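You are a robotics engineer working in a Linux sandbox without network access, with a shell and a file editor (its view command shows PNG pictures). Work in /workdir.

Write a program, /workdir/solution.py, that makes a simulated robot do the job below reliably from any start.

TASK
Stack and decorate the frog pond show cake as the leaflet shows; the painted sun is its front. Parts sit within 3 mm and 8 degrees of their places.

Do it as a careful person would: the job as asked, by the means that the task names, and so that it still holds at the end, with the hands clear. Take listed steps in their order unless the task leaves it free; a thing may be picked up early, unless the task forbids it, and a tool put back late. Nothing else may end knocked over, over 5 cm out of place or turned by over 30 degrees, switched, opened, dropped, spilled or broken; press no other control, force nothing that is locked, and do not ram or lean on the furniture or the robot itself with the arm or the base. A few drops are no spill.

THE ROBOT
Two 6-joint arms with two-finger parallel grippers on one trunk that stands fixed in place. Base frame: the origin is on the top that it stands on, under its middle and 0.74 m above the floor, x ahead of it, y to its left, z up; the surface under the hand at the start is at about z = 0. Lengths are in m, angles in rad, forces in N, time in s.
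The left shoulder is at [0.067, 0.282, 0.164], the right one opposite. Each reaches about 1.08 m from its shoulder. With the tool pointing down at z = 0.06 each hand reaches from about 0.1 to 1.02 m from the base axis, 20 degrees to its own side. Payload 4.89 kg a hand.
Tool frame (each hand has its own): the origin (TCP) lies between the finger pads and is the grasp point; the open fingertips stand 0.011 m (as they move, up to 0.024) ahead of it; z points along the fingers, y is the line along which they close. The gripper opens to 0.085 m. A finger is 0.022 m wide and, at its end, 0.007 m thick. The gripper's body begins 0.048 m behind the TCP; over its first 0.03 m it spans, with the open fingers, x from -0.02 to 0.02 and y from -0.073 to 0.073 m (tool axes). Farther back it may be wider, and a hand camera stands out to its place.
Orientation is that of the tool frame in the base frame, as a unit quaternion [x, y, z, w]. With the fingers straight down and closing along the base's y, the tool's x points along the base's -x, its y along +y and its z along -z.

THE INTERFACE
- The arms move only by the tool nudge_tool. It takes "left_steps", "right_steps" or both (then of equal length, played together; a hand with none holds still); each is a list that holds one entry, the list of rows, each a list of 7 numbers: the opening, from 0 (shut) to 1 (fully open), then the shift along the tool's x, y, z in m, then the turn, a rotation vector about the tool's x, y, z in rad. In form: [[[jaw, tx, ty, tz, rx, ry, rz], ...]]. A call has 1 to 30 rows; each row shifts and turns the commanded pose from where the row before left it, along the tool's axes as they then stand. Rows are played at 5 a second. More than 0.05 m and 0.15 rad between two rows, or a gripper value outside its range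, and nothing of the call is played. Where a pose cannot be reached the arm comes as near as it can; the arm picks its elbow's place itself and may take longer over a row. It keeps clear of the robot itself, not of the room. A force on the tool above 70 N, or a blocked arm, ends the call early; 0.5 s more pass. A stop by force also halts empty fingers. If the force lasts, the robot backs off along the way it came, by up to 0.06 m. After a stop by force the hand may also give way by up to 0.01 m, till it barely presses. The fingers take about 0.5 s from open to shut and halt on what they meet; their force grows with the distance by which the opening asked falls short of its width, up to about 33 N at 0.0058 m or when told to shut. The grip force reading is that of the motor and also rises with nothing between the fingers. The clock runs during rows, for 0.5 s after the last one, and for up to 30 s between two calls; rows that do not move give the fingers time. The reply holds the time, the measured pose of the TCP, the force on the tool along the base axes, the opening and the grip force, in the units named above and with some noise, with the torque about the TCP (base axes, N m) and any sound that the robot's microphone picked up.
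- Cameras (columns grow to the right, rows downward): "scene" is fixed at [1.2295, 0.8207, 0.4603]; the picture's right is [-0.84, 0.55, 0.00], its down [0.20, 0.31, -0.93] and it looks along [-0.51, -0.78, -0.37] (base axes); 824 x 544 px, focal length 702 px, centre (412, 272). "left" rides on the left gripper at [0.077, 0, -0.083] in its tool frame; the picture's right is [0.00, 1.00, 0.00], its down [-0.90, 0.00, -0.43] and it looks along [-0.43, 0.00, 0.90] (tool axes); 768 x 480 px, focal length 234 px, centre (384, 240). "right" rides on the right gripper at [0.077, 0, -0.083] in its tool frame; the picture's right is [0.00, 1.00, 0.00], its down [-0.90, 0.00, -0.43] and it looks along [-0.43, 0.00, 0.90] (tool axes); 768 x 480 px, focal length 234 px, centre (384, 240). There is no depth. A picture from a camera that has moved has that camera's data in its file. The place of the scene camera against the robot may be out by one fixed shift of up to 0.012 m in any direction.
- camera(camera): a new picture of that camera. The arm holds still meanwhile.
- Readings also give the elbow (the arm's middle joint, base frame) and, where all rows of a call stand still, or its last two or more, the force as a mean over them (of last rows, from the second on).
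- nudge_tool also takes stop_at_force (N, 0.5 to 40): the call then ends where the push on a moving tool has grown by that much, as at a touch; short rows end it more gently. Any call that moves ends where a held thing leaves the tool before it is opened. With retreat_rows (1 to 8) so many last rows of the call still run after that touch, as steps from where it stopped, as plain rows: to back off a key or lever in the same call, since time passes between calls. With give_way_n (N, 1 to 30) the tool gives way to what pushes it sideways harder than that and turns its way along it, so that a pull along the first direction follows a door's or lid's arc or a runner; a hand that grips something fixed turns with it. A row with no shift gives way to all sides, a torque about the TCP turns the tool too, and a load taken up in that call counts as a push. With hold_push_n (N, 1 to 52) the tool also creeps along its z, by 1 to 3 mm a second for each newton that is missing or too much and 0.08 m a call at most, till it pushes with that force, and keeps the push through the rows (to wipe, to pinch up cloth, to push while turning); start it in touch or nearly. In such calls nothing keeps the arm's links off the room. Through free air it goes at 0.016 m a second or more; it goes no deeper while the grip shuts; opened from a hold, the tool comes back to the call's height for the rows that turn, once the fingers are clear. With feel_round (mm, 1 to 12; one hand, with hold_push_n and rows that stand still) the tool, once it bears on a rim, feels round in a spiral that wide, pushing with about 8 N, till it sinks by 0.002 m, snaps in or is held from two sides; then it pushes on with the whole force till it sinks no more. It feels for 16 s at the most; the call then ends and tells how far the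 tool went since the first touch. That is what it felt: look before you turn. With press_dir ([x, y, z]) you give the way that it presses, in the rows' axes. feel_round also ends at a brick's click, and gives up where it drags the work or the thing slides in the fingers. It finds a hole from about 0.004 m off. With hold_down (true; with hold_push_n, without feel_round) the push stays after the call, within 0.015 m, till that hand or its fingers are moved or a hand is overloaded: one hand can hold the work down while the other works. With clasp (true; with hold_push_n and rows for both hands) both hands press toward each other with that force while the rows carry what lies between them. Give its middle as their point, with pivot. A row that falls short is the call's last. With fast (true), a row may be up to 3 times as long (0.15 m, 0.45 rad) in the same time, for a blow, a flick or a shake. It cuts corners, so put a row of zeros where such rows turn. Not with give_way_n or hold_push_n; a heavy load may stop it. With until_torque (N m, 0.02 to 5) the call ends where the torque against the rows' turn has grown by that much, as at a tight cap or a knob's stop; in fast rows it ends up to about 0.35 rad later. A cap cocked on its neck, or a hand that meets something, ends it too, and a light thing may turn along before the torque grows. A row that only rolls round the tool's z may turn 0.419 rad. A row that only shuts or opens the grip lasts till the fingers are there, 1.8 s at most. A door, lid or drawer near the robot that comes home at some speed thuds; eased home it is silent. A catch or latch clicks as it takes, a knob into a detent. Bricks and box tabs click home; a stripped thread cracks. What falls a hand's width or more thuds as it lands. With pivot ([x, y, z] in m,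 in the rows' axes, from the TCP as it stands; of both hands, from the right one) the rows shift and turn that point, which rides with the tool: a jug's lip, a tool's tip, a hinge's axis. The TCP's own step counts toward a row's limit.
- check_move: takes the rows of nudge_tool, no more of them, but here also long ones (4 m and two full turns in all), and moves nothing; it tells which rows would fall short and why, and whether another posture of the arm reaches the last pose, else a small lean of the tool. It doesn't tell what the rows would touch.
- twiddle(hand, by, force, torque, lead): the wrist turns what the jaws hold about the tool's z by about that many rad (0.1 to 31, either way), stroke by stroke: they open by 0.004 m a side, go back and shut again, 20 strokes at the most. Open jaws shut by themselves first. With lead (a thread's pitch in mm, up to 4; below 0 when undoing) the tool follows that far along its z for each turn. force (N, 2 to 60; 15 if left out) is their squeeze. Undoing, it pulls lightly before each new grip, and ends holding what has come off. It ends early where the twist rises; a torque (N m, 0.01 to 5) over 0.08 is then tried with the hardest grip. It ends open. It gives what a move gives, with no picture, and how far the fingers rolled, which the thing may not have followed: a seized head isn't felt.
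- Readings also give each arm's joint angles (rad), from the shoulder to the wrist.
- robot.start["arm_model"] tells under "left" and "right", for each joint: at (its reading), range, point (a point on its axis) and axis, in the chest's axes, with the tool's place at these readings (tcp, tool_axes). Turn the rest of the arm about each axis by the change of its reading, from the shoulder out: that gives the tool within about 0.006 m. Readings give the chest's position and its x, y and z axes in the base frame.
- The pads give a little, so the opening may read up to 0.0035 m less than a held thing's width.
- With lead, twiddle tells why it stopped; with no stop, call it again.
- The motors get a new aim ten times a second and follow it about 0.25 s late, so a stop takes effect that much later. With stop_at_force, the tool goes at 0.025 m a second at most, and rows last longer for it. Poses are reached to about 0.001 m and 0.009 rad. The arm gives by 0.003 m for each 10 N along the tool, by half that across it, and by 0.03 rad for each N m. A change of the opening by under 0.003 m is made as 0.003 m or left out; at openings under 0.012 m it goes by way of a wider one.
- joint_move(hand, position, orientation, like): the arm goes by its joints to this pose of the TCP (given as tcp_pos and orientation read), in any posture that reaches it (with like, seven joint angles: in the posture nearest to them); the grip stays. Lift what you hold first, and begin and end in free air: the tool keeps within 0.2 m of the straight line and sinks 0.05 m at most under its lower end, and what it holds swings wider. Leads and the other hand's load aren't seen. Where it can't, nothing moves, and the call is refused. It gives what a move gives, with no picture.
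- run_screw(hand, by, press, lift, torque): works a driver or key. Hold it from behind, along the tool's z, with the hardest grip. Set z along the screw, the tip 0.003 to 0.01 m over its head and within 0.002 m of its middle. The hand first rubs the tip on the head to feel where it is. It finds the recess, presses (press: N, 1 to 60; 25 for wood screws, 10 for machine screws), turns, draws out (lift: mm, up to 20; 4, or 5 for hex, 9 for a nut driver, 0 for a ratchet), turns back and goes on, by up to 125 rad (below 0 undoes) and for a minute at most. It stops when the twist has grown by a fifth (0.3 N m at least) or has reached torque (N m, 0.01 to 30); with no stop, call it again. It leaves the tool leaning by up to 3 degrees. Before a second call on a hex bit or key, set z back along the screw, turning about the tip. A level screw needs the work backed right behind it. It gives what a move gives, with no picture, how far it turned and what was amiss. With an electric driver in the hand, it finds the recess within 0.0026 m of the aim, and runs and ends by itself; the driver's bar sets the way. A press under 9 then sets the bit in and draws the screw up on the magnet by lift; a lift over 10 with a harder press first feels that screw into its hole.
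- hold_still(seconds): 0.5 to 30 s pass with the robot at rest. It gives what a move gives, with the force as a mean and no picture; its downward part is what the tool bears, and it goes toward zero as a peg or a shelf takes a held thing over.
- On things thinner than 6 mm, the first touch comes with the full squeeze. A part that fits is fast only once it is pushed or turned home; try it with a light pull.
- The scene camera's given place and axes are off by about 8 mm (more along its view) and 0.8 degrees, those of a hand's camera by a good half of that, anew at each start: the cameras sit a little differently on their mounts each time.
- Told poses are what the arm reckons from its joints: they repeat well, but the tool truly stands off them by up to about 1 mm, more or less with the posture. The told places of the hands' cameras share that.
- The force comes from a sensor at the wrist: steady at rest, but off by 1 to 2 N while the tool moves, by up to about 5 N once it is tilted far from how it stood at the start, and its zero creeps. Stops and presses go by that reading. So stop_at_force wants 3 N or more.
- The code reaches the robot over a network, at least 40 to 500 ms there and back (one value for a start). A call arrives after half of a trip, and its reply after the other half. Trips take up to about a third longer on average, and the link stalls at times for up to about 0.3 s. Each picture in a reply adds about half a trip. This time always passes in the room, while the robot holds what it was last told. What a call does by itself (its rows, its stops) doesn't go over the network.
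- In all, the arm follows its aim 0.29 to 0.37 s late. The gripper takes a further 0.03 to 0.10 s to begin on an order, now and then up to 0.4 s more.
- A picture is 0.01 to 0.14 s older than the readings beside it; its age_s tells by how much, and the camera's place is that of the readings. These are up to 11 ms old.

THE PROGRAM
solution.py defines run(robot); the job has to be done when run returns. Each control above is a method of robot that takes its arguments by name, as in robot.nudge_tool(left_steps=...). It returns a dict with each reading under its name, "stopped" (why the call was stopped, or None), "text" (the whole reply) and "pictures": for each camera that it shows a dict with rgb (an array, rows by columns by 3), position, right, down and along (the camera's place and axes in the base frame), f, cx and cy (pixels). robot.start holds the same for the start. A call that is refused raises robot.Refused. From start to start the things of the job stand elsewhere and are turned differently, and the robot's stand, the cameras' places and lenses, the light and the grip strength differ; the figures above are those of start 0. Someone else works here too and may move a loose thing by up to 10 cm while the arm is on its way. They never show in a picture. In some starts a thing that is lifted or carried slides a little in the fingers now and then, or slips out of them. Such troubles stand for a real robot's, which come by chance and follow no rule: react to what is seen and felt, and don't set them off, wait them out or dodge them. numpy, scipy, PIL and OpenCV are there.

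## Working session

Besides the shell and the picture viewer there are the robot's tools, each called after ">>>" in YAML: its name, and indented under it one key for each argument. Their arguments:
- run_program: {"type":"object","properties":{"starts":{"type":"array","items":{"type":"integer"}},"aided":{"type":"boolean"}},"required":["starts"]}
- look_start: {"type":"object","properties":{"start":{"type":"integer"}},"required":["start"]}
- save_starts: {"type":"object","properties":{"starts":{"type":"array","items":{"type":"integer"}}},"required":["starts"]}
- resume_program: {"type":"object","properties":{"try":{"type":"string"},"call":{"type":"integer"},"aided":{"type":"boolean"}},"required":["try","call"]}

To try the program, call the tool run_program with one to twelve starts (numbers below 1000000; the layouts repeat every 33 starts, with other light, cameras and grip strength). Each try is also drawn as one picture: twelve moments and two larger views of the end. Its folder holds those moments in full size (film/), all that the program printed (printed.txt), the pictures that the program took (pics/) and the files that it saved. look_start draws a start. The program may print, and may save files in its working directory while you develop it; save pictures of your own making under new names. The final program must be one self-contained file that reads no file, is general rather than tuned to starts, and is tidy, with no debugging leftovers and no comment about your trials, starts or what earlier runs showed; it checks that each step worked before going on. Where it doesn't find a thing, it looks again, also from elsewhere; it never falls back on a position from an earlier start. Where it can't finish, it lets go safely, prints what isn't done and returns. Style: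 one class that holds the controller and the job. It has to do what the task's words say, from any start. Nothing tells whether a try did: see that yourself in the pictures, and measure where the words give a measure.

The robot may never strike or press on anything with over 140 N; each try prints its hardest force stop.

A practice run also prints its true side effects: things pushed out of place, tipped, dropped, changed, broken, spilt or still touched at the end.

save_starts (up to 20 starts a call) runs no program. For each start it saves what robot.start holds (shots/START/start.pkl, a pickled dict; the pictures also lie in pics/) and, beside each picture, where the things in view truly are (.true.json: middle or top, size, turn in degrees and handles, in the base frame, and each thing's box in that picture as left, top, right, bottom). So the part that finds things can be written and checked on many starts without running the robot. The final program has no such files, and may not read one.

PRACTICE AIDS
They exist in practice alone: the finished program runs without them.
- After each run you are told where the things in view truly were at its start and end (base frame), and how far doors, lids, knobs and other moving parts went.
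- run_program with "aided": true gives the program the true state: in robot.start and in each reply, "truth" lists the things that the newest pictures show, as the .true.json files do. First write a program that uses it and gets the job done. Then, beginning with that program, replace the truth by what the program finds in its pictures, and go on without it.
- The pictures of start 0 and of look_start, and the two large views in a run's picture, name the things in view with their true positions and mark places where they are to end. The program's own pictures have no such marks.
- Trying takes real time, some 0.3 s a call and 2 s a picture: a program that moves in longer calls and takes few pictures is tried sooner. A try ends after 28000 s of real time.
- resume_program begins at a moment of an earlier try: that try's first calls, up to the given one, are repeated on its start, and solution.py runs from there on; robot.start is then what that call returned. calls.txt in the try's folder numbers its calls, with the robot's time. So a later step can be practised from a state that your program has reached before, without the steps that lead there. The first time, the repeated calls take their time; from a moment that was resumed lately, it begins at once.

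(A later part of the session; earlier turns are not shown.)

```bash
cd /workdir/dev; wc -l src/*; sed -n 1,330p src/80_job.py
```

```text
    23 src/00_head.py
   157 src/10_geom.py
   158 src/20_robot.py
   265 src/30_models.py
   282 src/40_vision.py
   202 src/50_parts.py
   286 src/60_motion.py
   213 src/70_survey.py
   140 src/75_watch.py
   588 src/80_job.py
  2314 total
    # ------------------------------------------------------------ planning a grip

    def pick_cost(self, hand, handle, tool, solids):
        """The cost of closing the hand on a handle in a pose, and the opening to come with."""
        for price, gap in enumerate(PICK_GAPS if tool[2, 2] < -0.28 else ()):
            cost = self.crowding(hand, [tool, backed(tool, 0.02), backed(tool, HOVER)],
                                 self.hand_balls(handle.width + gap), solids)
            if cost < np.inf:
                lifting = [tool, shifted(tool, Z * LIFT)]
                cost += 0.3 * self.crowding(hand, lifting, self.hand_balls(handle.width), solids)
                across = max(0, HANDS[hand] * (self.cake.frame[1, 3] - tool[1, 3]) - 0.08)
                cost += 0.05 * np.linalg.norm(turn_of(self.tool(hand)[:3, :3].T @ tool[:3, :3]))
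                return cost + 3 * price + 15 * across + 4 * abs(tool[2, 1]), handle.width + gap
        return np.inf, OPEN

    def place_cost(self, hand, site, seat, in_hand, solids, spare=0.0):
        """The cost of putting a held part into a seat, and how far short of home it is let go."""
        home, balls = seat @ inverse(in_hand), self.hand_balls(site.handle.width + RELEASE_GAP)
        above = shifted(home, Z * (site.depth + HOVER + 6 * spare))
        if home[2, 2] < -0.28 and joints_for(hand, above) is not None:
            pegged = bool(site.depth and site.kind.bore)
            least = standoff(site.kind, in_hand) if pegged else 0
            for short in (least, site.depth / 2) if pegged and least < site.depth / 2 else (least,):
                tool = shifted(home, Z * short)
                cost = self.crowding(hand, [tool, backed(tool, 0.02), backed(tool, HOVER), above],
                                     balls, solids, spare - 0.5 * MM)
                if cost < np.inf and short <= 0.75 * site.depth:
                    return site.price + cost + 100 * short, short
        return np.inf, 0

    def plan(self, hand, part, sites, limit=np.inf):
        """The cheapest grip that takes a part to one of some sites at less than a limit, or None."""
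        part_kind, handle, solids, seats = part.kind, sites[0].handle, packed(self.bodies(part)), seats_of(sites)
        fingers, hull = self.hand_balls(handle.width + PICK_GAPS[1]), packed(hull_of(part_kind, np.eye(4)))
        best, least_place, place_costs = None, 0.0, []
        for effort, *grip in FINE_GRIPS if self.fine else handle.grips:
            if effort + least_place >= limit:
                break
            straight, places = grip_on(handle, *grip), {}
            if (sites[0].depth and standoff(part_kind, straight) > part_kind.peg / 2
                    or clearances(balls_at(inverse(straight), fingers), hull, 0.01).min() < MM):
                continue
            for spin in grip_spins(part, self.fine):
                tool = part.frame @ inverse(spun(straight, spin))
                in_hand = straight if part_kind.round and part_kind.bore else spun(straight, spin)
                cost, opening = self.pick_cost(hand, handle, tool, solids)
                for site, seat in seats if effort + cost + least_place < limit else ():
                    key = ((seat @ inverse(in_hand)).round(3) + 0.0).tobytes()
                    if key not in places:
                        places[key] = self.place_cost(hand, site, seat, in_hand, solids, 1.2 * MM)[0]
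                    if effort + cost + places[key] < limit:
                        limit = effort + cost + places[key]
                        best = Record(cost=limit, tool=tool, opening=opening, in_hand=in_hand, hand=hand, part=part,
                                      sites=sites, widths=handle.width + np.array((-4, 1.6)) * MM,
                                      again=lambda: self.plan(hand, part, sites))
                if places and in_hand is straight and min(places.values()) == np.inf:
                    break
            place_costs += places.values()
            least_place = max(min(place_costs) - 0.8, 0) if best else 0
        return best

    def board_sites(self, part_kind):
        """The free holes in the boards that fit a kind of part."""
        return self.unoccupied([site_for(part_kind, board, hole, board.holes) for board in self.boards
                                for hole in board.holes if hole[3] == part_kind.bore], 0.025)

    def unoccupied(self, sites, room, but=None):
        """Those sites that have some room round them, free of all loose parts but one."""
        bodies = [body for part in self.loose() if part is not but for body in hull_of(part.kind, part.frame)]
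        return [site for site in sites
                if all(distance_to(body, carry(site.base.frame @ site.seat, Z * (site.depth + 0.008))) > room
                       for body in bodies)]

    def roomy_spots(self, part):
        """Some points over the table with much room round them, near a part."""
        points = self.cake.frame[:3, 3] * (1, 0, 0) + [
            (x, y, 0.02) for x in np.arange(-0.21, 0.19, 0.03) for y in np.arange(-0.48, 0.61, 0.03)]
        points = points[points[:, 0] > 0.48]
        edge = (self.table.half - np.abs(carry(inverse(self.table.frame), points)[:, :2])).min(1)
        room = np.min([edge - 0.05] + [distance_to(body, points) for body in self.bodies(part)
                                       if body.frame[2, 3] > -0.04], axis=0)
        for _ in range(5):
            best = np.argmax(np.minimum(room, 0.09) - 0.03 * np.linalg.norm(points - part.frame[:3, 3], axis=1))
            if room[best] > part.kind.radius + 0.01:
                yield points[best]
            room[np.linalg.norm(points - points[best], axis=1) < 0.1] = -1

    def retake_cost(self, part_kind, seat, solids):
        """The cost of taking a part from a seat with the hand leaning toward its head."""
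        lean = max(angle_between(Z, seat[:3, 2]) - np.pi / 4, 0)
        grips = [spun(grip_on(part_kind.handle, way * lean, 0, 1), spin) for way in (-1, 1) for spin in (0, np.pi)]
        return min(self.pick_cost(hand, part_kind.handle, shifted(seat, Z * 0.02) @ inverse(grip), solids)[0]
                   for hand in HANDS for grip in grips)

    def table_sites(self, part, tilt, handle):
        """Places on the table, easy to take a part from, where it may be laid at a tilt or else as it lies."""
        part_kind, solids = part.kind, packed(self.bodies(part))
        rotation = part.frame[:3, :3] if tilt is None else turn(Y * np.radians(tilt))
        spins = (0,) if tilt is None else (0, np.pi) if part_kind.round else SPINS
        seats = [pose(spot, turn(Z * yaw) @ rotation) @ pose(-part_kind.middle)
                 for spot in self.roomy_spots(part) for yaw in SPINS[::2]]
        seats = [shifted(seat, Z * (LAY_HEIGHT - carry(seat, part_kind.balls[:, :3])[:, 2].min())) for seat in seats]
        costs = [self.retake_cost(part_kind, seat, solids) for seat in seats]
        return [Record(kind=part_kind, base=Record(frame=np.eye(4)), seat=seats[index], marks=(), depth=0,
                       handle=handle, price=costs[index], spins=spins)
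                for index in np.argsort(costs) if costs[index] < 4]

    def targets(self, part, sites):
        """Where a part may be taken, each with a price: to its sites, or to a rest where it can be gripped anew."""
        part_kind, stands = part.kind, upright(part.frame)
        yield 0, lambda: self.unoccupied(sites, part_kind.hull[:, 0].max(), part)
        yield 22 if stands else 2.5, lambda: self.board_sites(part_kind)
        if not part_kind.bore:
            yield 30, lambda: self.table_sites(part, 0, part_kind.handle)
        elif part.frame[2, 2] > -0.9:
            yield 30 if stands else 10, lambda: self.table_sites(part, part_kind.lying[0], part_kind.handle)
            if not stands:
                yield 18, lambda: self.table_sites(part, part_kind.lying[0], PEG_HANDLE)
        else:
            yield 3, lambda: self.table_sites(part, 75, PEG_HANDLE)
            yield 5, lambda: self.table_sites(part, 85, PEG_HANDLE)
            yield 14, lambda: self.table_sites(part, 180, PEG_HANDLE)

    def choose(self, sites):
        """The plan for the next part; those that have fallen over come first, while there is room on the cake."""
        parts = sorted((part for part in self.loose() if part.kind is sites[0].kind), key=lambda part: part.frame[1, 3])
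        for standing in (False, True):
            best = None
            options = [(*target, part) for part in parts if upright(part.frame) == standing
                       for target in self.targets(part, sites)]
            for price, find_sites, part in sorted(options, key=lambda option: option[0]):
                if best and best.cost < max(price + 1, GOOD_PLAN):
                    break
                targets = find_sites()
                for hand in self.hands_for(part.frame[:3, 3]):
                    if targets and not (best and best.cost < price + GOOD_PLAN):
                        plan = self.plan(hand, part, targets, best.cost - price if best else np.inf)
                        if plan:
                            best, plan.cost = plan, plan.cost + price
            if best:
                return best
        return None

    # ------------------------------------------------------------ when there is no grip

    def unblock(self, sites):
        """A plan where there was none: by a closer look, finer grips, more room for the arm, or a plain grab."""
        part_kind = sites[0].kind
        for part in self.loose():
            if part.kind is part_kind:
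                point = middle_of(part)
                views = [view for yaws in ((0.9, 0.4, 0), (-0.9, -0.4, 1.6))
                         for view in self.look_at(self.hands_for(point)[0], point, yaws=yaws, distance=0.17)]
                if views and not self.refit(part, views):
                    self.forget(part)
                    raise Setback(f"the {part_kind.name} is not where it was")
        plan = self.last_resort(sites)
        if plan is None and self.move_leaflet(sites):
            plan = self.last_resort(sites)
        if plan is None:
            self.mishaps = {hand: [] for hand in HANDS}
            raise Setback(f"no {part_kind.name} can be found and gripped")
        return plan

    def last_resort(self, sites):
        """A plan by plain grips, by finely graded ones or else by a grab; or None."""
        for self.fine in (False, True):
            plan = self.choose(sites)
            if plan:
                return plan
        plans = [self.plan_grab(hand, part) for part in self.loose() if part.kind is sites[0].kind for hand in HANDS]
        return min(filter(None, plans), key=lambda plan: plan.cost, default=None)

    def plan_grab(self, hand, part):
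        """The cheapest grab that just moves a part into the open, or None."""
        solids, handle = packed(self.bodies(part)), Record(width=0.06)
        spots = [site for site in self.table_sites(part, None, handle)
                 if np.linalg.norm((site.seat - part.frame)[:2, 3]) > 0.06]
        grabs = [(*self.pick_cost(hand, Record(width=width), tool, solids), tool, width)
                 for tool, width in grabs_at(part, self.ground_of(part))]
        for cost, opening, tool, handle.width in sorted(grabs, key=lambda grab: grab[0] + 100 * grab[3]):
            in_hand = inverse(tool) @ part.frame
            if cost < np.inf and any(self.place_cost(hand, *option, in_hand, solids, 1.2 * MM)[0] < np.inf
                                     for option in seats_of(spots)):
                return Record(cost=cost, tool=tool, opening=opening, in_hand=in_hand, hand=hand, part=part,
                              sites=spots, widths=(0.002, OPEN), again=lambda: self.plan_grab(hand, part))
        return None

    def move_leaflet(self, sites):
        """Push the leaflet aside, well within what counts as its place, if an arm then reaches a part."""
        leaflet, foot = self.leaflet, self.leaflet.frame
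        things = self.bodies()[len(self.barriers()) + 1:]
        for hand, (forward, inward) in product(HANDS, ((0.028, 0.028), (0.058, 0.025), (0.02, 0.02))):
            way = foot[:3, :3] @ (forward, -HANDS[hand] * inward, 0)
            goal = pushed(foot, HANDS[hand], way)
            edge = carry(goal, np.linspace(-Y, Y, 60) * LEAFLET_SIZE[0] / 2 + Z * 0.005)
            if (np.linalg.norm((goal - leaflet.home)[:2, 3]) < 0.04
                    and min(distance_to(body, edge).min() for body in things) > 0.012):
                start = self.beside_leaflet(hand, way)
                leaflet.frame = goal
                helps = start is not None and self.last_resort(sites)
                leaflet.frame = foot
                if helps:
                    self.push_leaflet(hand, start, way)
                    return True
        return False

    def beside_leaflet(self, hand, way):
        """A pose with the shut fingers just short of the leaflet's side edge, low down, fit for a push; or None."""
        foot, side, balls = self.leaflet.frame, HANDS[hand], self.hand_balls(0)
        edge = sheet_of(foot) @ pose((0, side * LEAFLET_SIZE[0] / 2, 0.055))
        before, sheet = packed(self.bodies()), packed(self.barriers()[2:3])
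        self.leaflet.frame = pushed(foot, side, way + 0.008 * unit(way))
        after, self.leaflet.frame = packed(self.bodies()), foot
        options = []
        for back, lean, spin in product((0, 0.2, 0.4, 0.6, 0.8), (0.3, 0.5, 0.7, 0.9), SPINS):
            rotation = foot[:3, :3] @ turn(Y * back) @ turn(-X * side * lean) @ pointing_down(spin)
            touching = backed(pose(edge[:3, 3], rotation), tip_reach(0) - 0.015)
            slant = np.arccos(abs(unit(np.cross(edge[:3, 2], rotation[:, 2])) @ unit(way)))
            for short in np.arange(0.014, 0.034, 0.002) if slant < 0.55 else ():
                start = shifted(touching, -short * unit(way))
                if clearances(balls_at(start, balls), sheet, 0.02).min() > 0.006:
                    approach = [start, backed(start, 0.03), backed(start, 0.06)]
                    cost = max(self.crowding(hand, approach, balls, before, 0.004),
                               self.crowding(hand, [shifted(start, way)], balls, after, 0.004))
                    options.append((cost + 3 * slant + 100 * short, start))
                    break
        return next((start for cost, start in sorted(options, key=lambda option: option[0])[:5]
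                     if cost < np.inf and self.way_to(hand, backed(start, 0.06))), None)

    def push_leaflet(self, hand, start, way):
        """Push the leaflet from a pose beside it, and see where it has gone."""
        leaflet, run_up = self.leaflet, 0.008 * unit(way)
        self.set_opening(hand, 0.002)
        self.travel(hand, backed(start, 0.06))
        self.move(hand, line(self.tool(hand), start, 0.012), stop_at_force=8)
        self.play(hand, line(start, shifted(start, run_up + way), 0.005), stop_at_force=15)
        leaflet.frame = pushed(leaflet.frame, HANDS[hand], ((self.tool(hand) - start)[:3, 3] - run_up) * (1, 1, 0))
        clear = shifted(self.tool(hand), -1.5 * run_up)
        self.move(hand, line(self.tool(hand), clear, 0.012) + line(clear, backed(clear, 0.06), 0.012))
        for shift in ((0, 0, 0), (0.06, 0, 0.03), (0.03, -0.1 * HANDS[hand], 0.03)):
            seen = find_leaflet(self.overview(hand, shift), self.table.frame, self.table.half, self.cake.frame)
            if seen and seen.doubt < 0.015:
                leaflet.frame, leaflet.doubt = seen.frame, seen.doubt
                break

    # ------------------------------------------------------------ picking

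    def pick(self, plan):
        """Look closely at a plan's part, take it and lift it; returns the plan as it was made anew on the way."""
        hand, part, name, views = plan.hand, plan.part, plan.part.kind.name, []
        goal = self.vantage(hand, middle_of(part), yaws=(0.9, -0.9, 0), distance=0.17, unlike=plan.tool[:3, 1])
        self.opening[hand] = plan.opening
        for _ in range(5):
            if goal is not None:
                self.travel(hand, goal)
                views = views[-2:] + [self.watch(hand)]
                if not self.locate(hand, part, views):
                    self.forget(part)
                    raise Setback(f"the {name} is not where it was")
                if len(self.missing()) > self.unseen:
                    raise Setback("a part has been moved")
            plan = plan.again()
            if plan is None:
                raise Setback(f"there is no grip on the {name}")
            goal, self.opening[hand] = backed(plan.tool, HOVER), plan.opening
            if len(views) > 1 and len(line(self.tool(hand), goal, 0.012, 0.3)) <= 1:
                break
        self.travel(hand, goal)
        self.move(hand, line(goal, plan.tool, 0.012), stop_at_force=10)
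        self.settle(hand, plan.tool, 0.5 * MM)
        self.picked_at = self.tool(hand)
        part.in_hand = part.as_picked = shifted(plan.in_hand, (inverse(self.picked_at) @ plan.tool)[:3, 3] * (1, 0, 1))
        self.held[hand], part.askew = part, False
        self.set_opening(hand, 0)
        if not plan.widths[0] < self.gap(hand) < plan.widths[1]:
            self.release(hand, plan.opening)
            self.forget(part)
            raise Setback(f"what the hand closed on is not as wide as a {name}")
        self.shift(hand, Z * LIFT, still=0)
        if not self.holds(hand):
            raise Setback(f"the {name} was missed")
        return plan

    def holds(self, hand):
        return self.gap(hand) > 0.0015

    def check_grip(self, hand, view, floor=-1.0):
        """Fit the held part's place in the hand to a view; returns how far its tip has moved aside."""
        part, tool = self.held[hand], self.tool(hand)
        part_kind, before = part.kind, tool @ part.in_hand
        windows = self.windows(part, [view], before)
        if likeness(windows, part_kind, before, floor)[1] < 0.2:
            return 0.0
        across, pivot = tool[:3, 1], carry(before, Z * part_kind.handle.height)
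        ahead, yaw = unit(np.cross(across, Z)), [(Z, 0.2)] * (not part_kind.round)
        sliding = freedom([(across, 0.0008), (Z, 0.005)], [(ahead, 0.01)])
        tipping = np.vstack([sliding, freedom([], [(across, 0.3)])])
        turning = freedom([(ahead, 0.004), (across, 0.002), (Z, 0.006)], [(across, 0.2), (ahead, 0.03)] + yaw)

        def fitted(start, ways, handicap):
            frame = fit_part(windows, part_kind, start, ways, floor, pivot=pivot)
            return likeness(windows, part_kind, frame, floor)[0] - handicap, frame

        def tipped(angle):
            return pose(pivot, turn(across * angle)) @ pose(-pivot) @ before

        fits = [fitted(shifted(tool @ part.as_picked, -Z * slide), sliding, 3 * slide) for slide in (0, 0.008)]
        if np.abs(part.in_hand - part.as_picked).max() > 0.03:
            fits.append(fitted(before, sliding, 0.04))
        fits.append(fitted(max(fits, key=lambda fit: fit[0])[1], turning, 0.15))
        if part.askew:
            fits += [fitted(tipped(angle), tipping, 0) for angle in (-0.3, 0, 0.3)]
        if max(fit[0] for fit in fits) < part_kind.sure:
            fits += [fitted(tipped(angle), turning, 0.18) for angle in (-0.9, -0.6, -0.3, 0.3, 0.6, 0.9)]
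        part.score, frame = max(fits, key=lambda fit: fit[0])
        if part.score < 0.8 * part_kind.likeness:
            raise Setback(f"the {part_kind.name} does not show in the hand")
        part.in_hand = inverse(tool) @ frame
        return np.linalg.norm((frame - before)[:2, 3])

    # ------------------------------------------------------------ placing

    def best_seat(self, hand, sites):
        """The site and the frame on its base that suit the present grip best."""
        part, solids, here = self.held[hand], packed(self.bodies()), self.tool(hand)

        def cost(option):
            tool = option[1] @ inverse(part.in_hand)
            return (self.place_cost(hand, *option, part.in_hand, solids)[0] + 2 * np.linalg.norm((tool - here)[:2, 3])
```

```bash
cd /workdir/dev; sed -n 330,588p src/80_job.py
```

```text
            return (self.place_cost(hand, *option, part.in_hand, solids)[0] + 2 * np.linalg.norm((tool - here)[:2, 3])
                    + 0.2 * np.linalg.norm(turn_of(here[:3, :3].T @ tool[:3, :3])))

        for _ in range(6):
            site, seat = min(seats_of(sites), key=cost)
            if cost((site, seat)) == np.inf:
                break
            if self.way_to(hand, hover_pose(site, seat, part.in_hand)):
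                return site, inverse(site.base.frame) @ seat
        raise Setback(f"the {part.kind.name} can not be placed with this grip")

    def aim(self, site, view):
        """Correct the frame of a site's base by the holes that a view shows; False if it shows none."""
        frame, found = fit_holes([view], site.base.frame, site.marks, leeway=(0.004, 0.004, 0.0002, 0.003))
        if found and site.base is self.cake:
            self.move_cake(frame)
        elif found:
            site.base.frame = frame
        return bool(found) or not site.marks

    def aim_from_aside(self, hand, site):
        """Aim with the camera over the site, where the held part does not hide it."""
        for yaws in ((0, 0.5, -0.5), (1.4, -1.4)):
            mouth = carry(site.base.frame, site.seat[:3, 3] + Z * site.depth)
            views = self.look_at(hand, mouth, yaws=yaws, distance=0.25)
            self.check_supports(hand, views)
            if any(self.aim(site, view) for view in views):
                return
        raise Setback(f"the place for the {site.kind.name} does not show")

    def put(self, hand, sites):
        """Take the held part to one of some sites, seat it and let go."""
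        part, aimed = self.held[hand], False
        if part.kind is MIDDLE_TIER and sites[0].marks:
            self.aim_from_aside(hand, sites[0])
            aimed = True
        for _ in range(6):
            site, seat = self.best_seat(hand, sites)
            self.travel(hand, hover_pose(site, site.base.frame @ seat, part.in_hand))
            view = self.look(hand)
            if not self.holds(hand):
                raise Setback(f"the {part.kind.name} has slipped out")
            if self.cake_strayed(view):
                self.find_cake_again(hand, view)
                continue
            slid = self.check_grip(hand, view) if site.depth else 0
            if not (aimed or self.aim(site, view)):
                self.aim_from_aside(hand, site)
                aimed = True
            elif slid < 0.003:
                break
        else:
            raise Setback(f"the {part.kind.name} can not be lined up")
        seat = site.base.frame @ seat
        if not site.depth:
            return self.set_down(hand, shifted(seat, -Z * LAY_HEIGHT) @ inverse(part.in_hand))
        cost, short = self.place_cost(hand, site, seat, part.in_hand, packed(self.bodies()), -0.5 * MM)
        if cost == np.inf:
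            raise Setback(f"the {part.kind.name} can not be placed with this grip")
        self.insert(hand, seat @ inverse(part.in_hand), site.depth, short)
        part.frame = seat
        self.release(hand)
        self.confirm(hand, part, site)

    def lower(self, hand, height, free):
        """Lower the tool gently to a height, giving way to a hole's mouth; True if it bears on something."""
        for _ in range(4):
            here = self.tool(hand)
            way = line(here, shifted(here, Z * (height - here[2, 3])), 0.002)
            stopped = self.play(hand, way, still=3, stop_at_force=6)
            if not self.holds(hand):
                raise Setback("the part has slipped out")
            push = self.force(hand) - free
            aside = np.linalg.norm(push[:2])
            if stopped or push[2] < 1.8 or aside < max(0.45 * push[2], 1) or self.tool(hand)[2, 3] < height + 0.0005:
                break
            self.shift(hand, push * (1, 1, 0) * 0.6 * MM / aside)
        return bool(stopped) or push[2] >= 1.8

    def insert(self, hand, home, depth, short):
        """Lower the held part home, or to `short` of it, feeling round for the hole if it does not go in."""
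        floor, mouth = home[2, 3], home[2, 3] + depth
        balls, solids = self.present_balls(hand), packed(self.bodies())
        for peck, shift in enumerate(PECKS @ turn(Z * np.arctan2(home[0, 1], home[1, 1]))):
            above = shifted(home, shift + Z * (depth + 0.004))
            if np.linalg.norm(shift) > 2.5 * MM and clearances(balls_at(above, balls), solids, 0.01).min() < 0:
                continue
            self.settle(hand, above, stop_at_force=7)
            if peck == 0:
                self.move(hand, [], still=3)
                free = self.force(hand)
            if not self.lower(hand, mouth - 0.003, free):
                bears = self.lower(hand, floor + short if short > MM else floor - 0.0015, free)
                if not bears and short <= MM and not self.lower(hand, floor - 0.009, free):
                    raise Setback("nothing bears the part")
                if self.tool(hand)[2, 3] < floor + max(0.6 * depth, short + MM):
                    return self.check_entry(hand, home, depth) if peck else None
            if peck == 0 and self.tool(hand)[2, 3] > mouth + 0.0025:
                raise Setback("the part bears too early")
            self.shift(hand, Z * (mouth + 0.006 - self.tool(hand)[2, 3]), still=0)
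        self.held[hand].askew = not self.held[hand].askew
        raise Setback("the hole was not found")

    def check_entry(self, hand, home, depth):
        """Make sure that the held part went in rather than gave way in the fingers."""
        part = self.held[hand]
        if self.check_grip(hand, self.look(hand), (home @ part.in_hand)[2, 3] + depth * bool(part.kind.bore)) > 0.004:
            raise Setback("the part has turned in the hand")

    def set_down(self, hand, goal):
        """Lower the held part till the hand is at a goal or bears on something, and let go."""
        self.settle(hand, shifted(goal, Z * 0.012), MM)
        self.play(hand, line(self.tool(hand), goal, 0.002), stop_at_force=4)
        self.held[hand].frame = self.tool(hand) @ self.held[hand].in_hand
        self.release(hand)

    def release(self, hand, opening=0.0):
        self.set_opening(hand, max(self.gap(hand) + RELEASE_GAP, opening))
        self.held[hand] = None
        self.shift(hand, -HOVER * self.tool(hand)[:3, 2], 0.015)

    def confirm(self, hand, part, site):
        """Look at how a part sits that has been let go; it is forgotten if it does not show at its site."""
        part_kind, seat = part.kind, part.frame
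        floor = seat[2, 3] + site.depth * bool(part_kind.bore)
        ways = freedom([(X, 0.0004), (Y, 0.0004), (Z, 0.004)], [(Z, 0.2)] * (not part_kind.round))
        views = [self.watch(hand)]
        for yaws in ((0.9, -0.9, 0), (-1.4, 1.4), None):
            windows = self.windows(part, views)
            if windows:
                part.frame = fit_part(windows, part_kind, seat, ways, floor)
                part.score, judged = likeness(windows, part_kind, part.frame, floor)
                free = fit_part(windows, part_kind, part.frame, any_way(part_kind, seat, 0.005, 0.003, 0.2), floor)
                free_score = likeness(windows, part_kind, free, floor)[0]
                part.frame[2, 3] = max(part.frame[2, 3], seat[2, 3])
                if free_score > part.score + 0.12:
                    part.score, part.frame = free_score, free
                elif part_kind.round and likeness(windows, part_kind, seat, floor)[0] > part.score - 0.08:
                    part.frame = seat
                if self.known(part) and judged > 0.3 and part.score > part_kind.likeness and (
                        yaws is None or site.base is not self.cake or sits_in(part, site)):
                    return
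            if yaws:
                views += self.look_at(hand, carry(seat, part_kind.middle), yaws=yaws)
        self.forget(part)

    # ------------------------------------------------------------ setbacks

    def recover(self):
        """Draw the hands out of whatever they were at, and note a part that has been lost."""
        for hand in HANDS:
            part, tool = self.held[hand], self.tool(hand)
            if part is None and tool[2, 3] > 0.3:
                continue
            away = shifted(tool, Z * LIFT) if part else backed(tool, HOVER)
            cramped = clearances(balls_at(tool, self.present_balls(hand)), packed(self.bodies()), 0.02).min() < 0.015
            self.play(hand, line(tool, away, 0.012) if cramped else [], still=4)
            if part and not self.holds(hand):
                self.held[hand], part.frame = None, tool @ part.in_hand
                self.forget(part)

    def deliver(self, hand, sites):
        """Put the held part into a site; failing that, into a board or back where it was."""
        part = self.held[hand]
        for targets in (sites, sites, sites, self.board_sites(part.kind)):
            if self.held[hand] and targets:
                try:
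                    self.put(hand, targets)
                except TROUBLES as trouble:
                    print(f"setback: {trouble}")
                    self.shun(hand, self.tool(hand))
                    self.recover()
        self.put_back(hand)

    def put_back(self, hand):
        part = self.held[hand]
        if part:
            self.travel(hand, shifted(self.picked_at, Z * LIFT))
            self.set_down(hand, self.picked_at)
            self.forget(part)

    # ------------------------------------------------------------ the job

    def vacant(self, sites):
        """Those sites that still lack their part; parts that sit in theirs are noted as placed."""
        for site in sites:
            for part in self.loose():
                if part.kind is site.kind and sits_in(part, site):
                    part.placed = site.filled = True
        return [site for site in sites if not site.filled]

    def carry_out(self, plan):
        """Take a part where a plan says; a grip that does not get it onto the cake is shunned."""
        try:
            plan = self.pick(plan)
            self.deliver(plan.hand, plan.sites)
        finally:
            if not any(site.base is self.cake and sits_in(plan.part, site) for site in plan.sites):
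                self.shun(plan.hand, plan.tool)

    def fill(self, sites):
        """Put a part of the right kind into each of some sites."""
        for _ in range(8 + 3 * len(sites)):
            try:
                for hand in HANDS:
                    self.put_back(hand)
                if len(self.missing()) > self.unseen or not any(part.kind is sites[0].kind for part in self.loose()):
                    self.search_again()
                if self.vacant(sites):
                    self.fine = False
                    self.carry_out(self.choose(self.vacant(sites)) or self.unblock(self.vacant(sites)))
            except TROUBLES as trouble:
                print(f"setback: {trouble}")
                self.recover()
            if not self.vacant(sites):
                return
        raise Setback(f"the {sites[0].kind.name} can not be placed")

    def steps(self):
        """The leaflet's steps, each as its sites and the holes by which the cake is known meanwhile."""
        def sites(part_kind, mouths, marks, spins=SPINS):
            return [site_for(part_kind, self.cake, mouth, marks, spins) for mouth in mouths]

        far_first = sorted(CANDLE_HOLES, key=lambda hole: -carry(self.cake.frame, hole[:3]) @ level(0.4))
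        return [(sites(PILLAR, PILLAR_HOLES, CAKE_HOLES), CAKE_HOLES),
                (sites(PAD, PAD_HOLES, CAKE_HOLES), CAKE_HOLES + PILLAR_TOPS),
                (sites(LILY, LILY_HOLES, CAKE_HOLES), CAKE_HOLES + PILLAR_TOPS),
                (sites(BULRUSH, BULRUSH_HOLES, CAKE_HOLES), CAKE_HOLES + PILLAR_TOPS),
                (sites(MIDDLE_TIER, [(0, 0, PILLAR_TOPS[0][2])], PILLAR_TOPS, SPINS[::6]), PILLAR_TOPS),
                (sites(SMALL_TIER, [DOWEL_TOP], CANDLE_HOLES), CANDLE_HOLES),
                (sites(FROG, [FROG_HOLE], CANDLE_HOLES + [FROG_HOLE], [0]), CANDLE_HOLES + [FROG_HOLE]),
                *((sites(CANDLE, [hole], CANDLE_HOLES), CANDLE_HOLES) for hole in far_first)]

    def finish(self):
        """Empty both hands and take them out of the way."""
        for hand in HANDS:
            for action in (self.put_back, lambda hand: self.follow(hand, self.parking(hand))):
                try:
                    action(hand)
                except TROUBLES as trouble:
                    print(f"setback: {trouble}")

    def build(self):
        """Do the whole job, and say what is left undone."""
        try:
            self.survey()
            for sites, self.marks in self.steps():
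                self.fill(sites)
        except TROUBLES as trouble:
            print(f"giving up: {trouble}")
        self.finish()
        for part_kind, count in STOCK:
            placed = sum(part.placed and part.kind is part_kind for part in self.parts)
            if placed < count:
                print(f"not done: {count - placed} x {part_kind.name}")


def run(robot):
    CakeBuilder(robot).build()
```

```bash
cd /workdir/dev; sed -n 235,265p src/30_models.py; cat src/75_watch.py; cat hooks.py | head -80
```

```text
    return [(site, spun(site.base.frame @ site.seat, spin)) for site in sites for spin in site.spins]


def hover_pose(site, seat, in_hand):
    return shifted(seat, Z * (site.depth + HOVER)) @ inverse(in_hand)


def sits_in(part, site):
    """Whether a part is in its place in a site."""
    off = inverse(site.base.frame @ site.seat) @ part.frame
    return (np.linalg.norm(carry(off, Z * part.kind.seen_at) - Z * part.kind.seen_at) < 3 * MM
            and angle_between(Z, off[:3, 2]) < 0.1 and (part.kind.round or abs(heading(off)) < 0.09))


def sheet_of(foot):
    """The frame in the leaflet's face at the middle of its foot, with z up the sheet."""
    return foot @ pose(rotation=turn(-Y * LEAFLET_LEAN))


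def pushed(foot, side, way):
    """The leaflet's frame once its end on one side has been pushed forward and inward, which also turns it."""
    corner = pose(Y * side * LEAFLET_SIZE[0] / 2)
    return shifted(spun(foot @ corner, -2 * side * np.linalg.norm(way)) @ inverse(corner), way)


# Where to feel for a hole, nearest first; farthest along x, the way in which the fingers do not centre a part.
PECKS = MM * np.array(sorted(((x, 1.6 * y, 0) for x, y in product(range(-10, 11), range(-2, 3))
                              if (x + y) % 2 == 0 and np.hypot(x, 4.5 * y) <= 10),
                             key=lambda peck: np.hypot(peck[0], 1.9 * peck[1])))


    # ------------------------------------------------------------ keeping track

    def loose(self):
        return [part for part in self.parts if not part.placed and all(part is not held for held in self.held.values())]

    def known(self, part):
        return any(part is other for other in self.parts)

    def forget(self, part):
        point = middle_of(part)
        self.last_seen = np.append(point[:2], self.ground(point))
        self.parts = [other for other in self.parts if other is not part]

    def windows(self, part, views, frame=None):
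        middle = carry(part.frame if frame is None else frame, part.kind.middle)
        return windows_on(views, middle, part.kind.radius, part.kind.colours, self.bodies(part))

    def cake_strayed(self, view):
        """Whether a view shows the pond where the cake should not be."""
        tells = telling(view, view.free.shape, 4, ("teal",), self.bodies())[..., 0] & (view.free[2::4, 2::4] > 0)
        stray = opened(tells & (matte(view.colour[2::4, 2::4], "teal") > 0.5), 3)
        return stray.sum() * (4 * (view.frame[2, 3] - CAKE_TOP) / view.f) ** 2 > 400 * MM ** 2

    def move_cake(self, frame):
        """Note a new frame for the cake and for all that it bears."""
        change = frame @ inverse(self.cake.frame)
        for thing in [self.cake] + [part for part in self.parts if part.placed]:
            thing.frame = change @ thing.frame

    def find_cake_again(self, hand, view):
        """Find the cake in this view or, failing that, from straight above."""
        for attempt in range(4):
            frame, found = cake_in(view, heading(self.cake.frame), self.marks)
            if frame is not None and len(found) < 3:
                frame, found = max([(frame, found), cake_in(view, None, self.marks)], key=lambda fit: len(fit[1]) >= 4)
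            if frame is not None and (attempt or len(found) >= 3):
                self.move_cake(pose((*frame[:2, 3], CAKE_TOP), (frame if len(found) >= 3 else self.cake.frame)[:3, :3]))
                if not self.cake_strayed(view) and (len(found) >= 3 or attempt == 3):
                    return
            self.shift(hand, Z * 0.02, still=0)
            view, = self.look_at(hand, self.cake.frame[:3, 3], distance=0.4 - 0.05 * attempt) or [self.look(hand)]
        raise Setback("the cake is not to be seen")

    def check_supports(self, hand, views):
        """Place the cake and the boards anew where these views show them elsewhere."""
        for view in views:
            for board in self.boards:
                frame = find_board([view], board)
                if frame is not None and len(spot_holes([view], frame, board.holes, 2 * MM)) >= 4:
                    board.frame = frame
            if self.cake_strayed(view):
                self.find_cake_again(hand, view)

    def watch(self, hand):
        """A new view; whatever it shows to have been moved is looked for again."""
        view = self.look(hand)
        if self.cake_strayed(view):
            self.find_cake_again(hand, view)
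        for part in self.loose():
            if np.linalg.norm((part.frame - view.frame)[:3, 3]) < 0.3 and self.absent(part, view, 0.15):
                self.forget(part)
        return view

    def absent(self, part, view, least):
        """Whether a view shows a part's place plainly, and what is there is too little like it."""
        score, judged = likeness(self.windows(part, [view]), part.kind, part.frame, self.ground_of(part))
        return judged > 0.7 and score < least

    def locate(self, hand, part, views):
        """Fit a part to close views, adding one from elsewhere if they leave it in doubt; False if it has gone."""
        if not self.known(part):
            return False
        if not self.refit(part, views):
            views += (self.look_at(hand, middle_of(part), tilt=-0.45 * Y)
                      or self.look_at(hand, middle_of(part), yaws=(0, 1.2, -1.2), unlike=self.tool(hand)[:3, 1]))
            if not self.refit(part, views[-2:]):
                return False
        return not self.absent(part, views[-1], part.kind.likeness)

    def refit(self, part, views):
        """Fit a known part to close views; False if they do not show it there."""
        part_kind, tilts = part.kind, np.radians((0, *part.kind.lying))

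        def fitted(start):
            windows, floor = self.windows(part, views, start), self.ground(carry(start, Z * part_kind.seen_at))
            if not windows:
                return 0, start
            free = fit_part(windows, part_kind, start, any_way(part_kind, start, rise=0.003, tilt=0.15), floor)
            score, judged = likeness(windows, part_kind, free, floor)
            fits = [(score - part_kind.doubt, free)]
            for frame in (free, start):
                off, tilt = min((abs(angle_between(Z, frame[:3, 2]) - tilt), tilt) for tilt in tilts)
                if (part_kind.round or not tilt) and (len(fits) == 1 or fits[1][0] < fits[0][0]):
                    merit, rest = self.at_rest(part_kind, windows, frame, tilt, floor)
                    fits.append((merit + (frame is free and off < 0.09), rest))
            frame = max(fits, key=lambda fit: fit[0])[1]
            return max(score, likeness(windows, part_kind, frame, floor)[0]) * min(judged / 0.4, 1), frame

        score, frame = fitted(part.frame)
        if score < part_kind.sure + 0.1:
            guess = recognise(views, carry(frame, Z * part_kind.seen_at), kinds_showing(part_kind.signs[0]),
                              self.bodies(part), self.ground)
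            if guess and guess.kind is not part_kind and guess.score > score + 0.06:
                return False
            other = fitted(guess.frame) if guess and guess.kind is part_kind else (0, None)
            if other[0] > score + 0.03:
                score, frame = other
        if score < part_kind.likeness:
            return False
        part.score, part.frame = score, frame
        return part_kind is not MIDDLE_TIER or self.fit_tier(part, views)

    def at_rest(self, part_kind, windows, frame, tilt, floor):
        """The merit and frame of the best fit of a part at a given tilt, on the floor or (likelier) in a hole."""
        point, axis = carry(frame, Z * part_kind.seen_at), frame[:3, 2]
        ray, lies = unit(point - windows[0].frame[:3, 3]), abs(np.cos(tilt)) < 0.9
        rotation = turn(Z * (np.arctan2(axis[1], axis[0]) if lies else heading(frame))) @ turn(Y * tilt)
        holes = [carry(base.frame, hole[:3]) for base in self.boards for hole in base.holes]
        holes += [carry(self.cake.frame, hole[:3]) for hole in CAKE_HOLES + CANDLE_HOLES + [FROG_HOLE, DOWEL_TOP]]
        ways = freedom([(X, 0.02), (Y, 0.02)], [(Z, 0.5)] * int(lies or not part_kind.round))
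        fits = []
        for foot in [floor] + [floor - part_kind.peg] * int(floor > 0.02 and not tilt):
            start = pose(point - part_kind.seen_at * rotation[:, 2], rotation)
            start = shifted(start, ray * (foot - lowest(part_kind, start)) / min(ray[2], -0.4))
            start = shifted(start, Z * (foot - lowest(part_kind, start)))
            fit = fit_part(windows, part_kind, start, ways, floor, (3, 2, 1.2, 1.2, 1.2))
            in_hole = np.linalg.norm(np.array(holes) - (*fit[:2, 3], floor), axis=1).min() < 4 * MM
            fits.append((likeness(windows, part_kind, fit, floor)[0], foot < floor and in_hole, fit))
        score, in_hole, fit = max(fits, key=lambda item: item[0] + 0.25 * item[1])
        return score + 0.1 * in_hole, fit

    def fit_tier(self, part, views):
        """Place the middle tier exactly, and find its turn, by its candle holes."""
        fits = [fit_holes(views, spun(part.frame, yaw), TIER_HOLES, (0.006, 0.002), (0.01, 0.01, 0.0003, 0.3))
                for yaw in np.radians(range(0, 90, 10))]
        frame, found = max(fits, key=lambda fit: len(fit[1]))
        if len(found) >= 2:
            part.frame = frame
        return len(found) >= 2



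# ---- practice hooks
import pickle, time, traceback
np.set_printoptions(precision=4, suppress=True, linewidth=200)
KINDS = {k.name: k for k, _ in STOCK}
LOG = []; SETBACKS = []
def note(*a):
    with open('notes.txt', 'a') as f: print(*a, file=f)
def snapshot(b):
    ps = [{**vars(p), 'kind': p.kind.name} for p in b.parts]
    for p in ps:
        p.pop('site', None)
    return pickle.loads(pickle.dumps(dict(parts=ps, held={h: next((i for i, p in enumerate(b.parts) if p is b.held[h]), None) for h in HANDS},
        reading={k: v for k, v in b.reading.items() if k not in ('pictures', 'text', 'arm_model')},
        **{k: getattr(b, k) for k in ('opening', 'mount', 'offset', 'cake', 'table', 'leaflet', 'boards', 'marks', 'unseen', 'mishaps')})))
class Spy:
    def __init__(s, r): s.r = r; s.n = 0; s.start = r.start; s.Refused = r.Refused
    def __getattr__(s, k):
        def f(**kw):
            if s.b.reading['time'] > 3000 or len(SETBACKS) > 11: raise RuntimeError('practice cap')
            o = getattr(s.r, k)(**kw); s.n += 1
            if k == 'camera':
                P = dict(o['pictures'][kw['camera']]); P.pop('rgb')
                LOG.append(dict(n=s.n, hand=kw['camera'], pic=P, by=[f.name for f in traceback.extract_stack()[-5:-1]], state=snapshot(s.b)))
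            elif o.get('stopped'): note('  call', s.n, 'STOP', o['stopped'])
            return o
        return f
def run(robot):
    spy = Spy(robot); b = spy.b = CakeBuilder(spy)
    t = time.process_time()
    try:
        main(b)
    except Exception:
        note(traceback.format_exc()); print(traceback.format_exc()[-300:])
    finally:
        LOG.append(dict(n=spy.n, hand=None, state=snapshot(b))); pickle.dump(LOG, open('log.pkl', 'wb'))
        note('cpu', round(time.process_time() - t), 'sim', b.reading['time'], 'calls', spy.n, 'pics', len(LOG))
def traced(name, after):
    f = getattr(CakeBuilder, name)
    def g(self, *a, **k):
        pre = dict(cake=self.cake and self.cake.frame.copy(), ih={h: p and p.in_hand.copy() for h, p in self.held.items()}, n=self.robot.n)
        if name == 'aim': pre['base'] = a[0].base.frame.copy()
        o = f(self, *a, **k); after(self, o, pre, *a); return o
    setattr(CakeBuilder, name, g)
mm = lambda v: (np.asarray(v) * 1e3).round(1)
dg = lambda f: round(np.degrees(angle_between(Z, f[:3, 2])), 1)
traced("pick", lambda b, o, pre, pl: (lambda h, p: note(f'PICK {pre["n"]}-{b.robot.n} pic{len(LOG)-1}', h, p.kind.name, mm(p.frame[:3, 3]), dg(p.frame), 'sc', round(p.score, 2), 'lean', round(180 - dg(p.in_hand)), 'spin', round(np.degrees(np.arctan2(p.in_hand[1, 1], p.in_hand[1, 0]))), 'gap', mm(b.gap(h)), 'Fz', round(b.force(h)[2], 1)))(pl.hand, pl.part))
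traced("check_grip", lambda b, o, pre, h, v, *fl: note(f'  grip pic{len(LOG)-1}', mm((b.held[h].in_hand - pre['ih'][h])[:3, 3]), np.degrees(turn_of(b.held[h].in_hand[:3, :3] @ pre['ih'][h][:3, :3].T)).round(1), 'sc', round(b.held[h].score, 2)))
traced('aim', lambda b, o, pre, s, v: note('  aim', o, mm((s.base.frame - pre['base'])[:3, 3])))
traced('insert', lambda b, o, pre, h, home, d, sh: note('  in', mm((b.tool(h) - home)[:3, 3]), 'F', b.force(h).round(1), 'calls', b.robot.n - pre['n']))
traced('find_cake_again', lambda b, o, pre, h, v: note('CAKE', b.robot.n, mm((b.cake.frame - pre['cake'])[:3, 3])))
traced('forget', lambda b, o, pre, p: note('FORGET', b.robot.n, f'pic{len(LOG)-1}', p.kind.name, mm(p.frame[:3, 3]), round(p.score, 2)))
traced('confirm', lambda b, o, pre, h, p, s: note('  conf', b.known(p), f'pic{len(LOG)-1}', round(p.score, 2), mm((inverse(s.base.frame @ s.seat) @ p.frame)[:3, 3]), 'cake' if s.base is b.cake else 'BOARD', 't', round(b.reading['time'])))
traced('refit', lambda b, o, pre, p, v: note('  refit', o, p.kind.name, f'pic{len(LOG)-1}', mm(p.frame[:3, 3]), dg(p.frame), round(p.score, 2)))
traced('search', lambda b, o, pre, s, v: note('SEARCH', b.robot.n, f'pic{len(LOG)-1}', 'missing', [k.name for k in b.missing()], 't', round(b.reading['time'])))
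traced("choose", lambda b, o, pre, s: note("NOPLAN") if o is None else note('CHOOSE', o.hand, o.part.kind.name, mm(o.part.frame[:3, 3]), dg(o.part.frame), 'cost', round(o.cost, 2), 'cake' if o.sites[0].base is b.cake else 'BOARD' if o.sites[0].depth else 'TABLE', 'cpu', round(time.process_time())))
_print = print
def print(*a, **k):
    _print(*a, **k)
    if not k: note('PRINT', *a); SETBACKS.append(a)
traced('push_leaflet', lambda b, o, pre, h, st, d: note('LEAFLET', h, d, mm((b.leaflet.frame - b.leaflet.home)[:3, 3]), round(np.degrees(heading(b.leaflet.frame) - heading(b.leaflet.home)), 1), b.leaflet.doubt))
traced('unblock', lambda b, o, pre, s: note('UNBLOCK', o.hand, 'fine' if b.fine else '', 'GRAB' if o.widths[1] == OPEN else '', round(o.cost, 1), 'cpu', round(time.process_time())))
```

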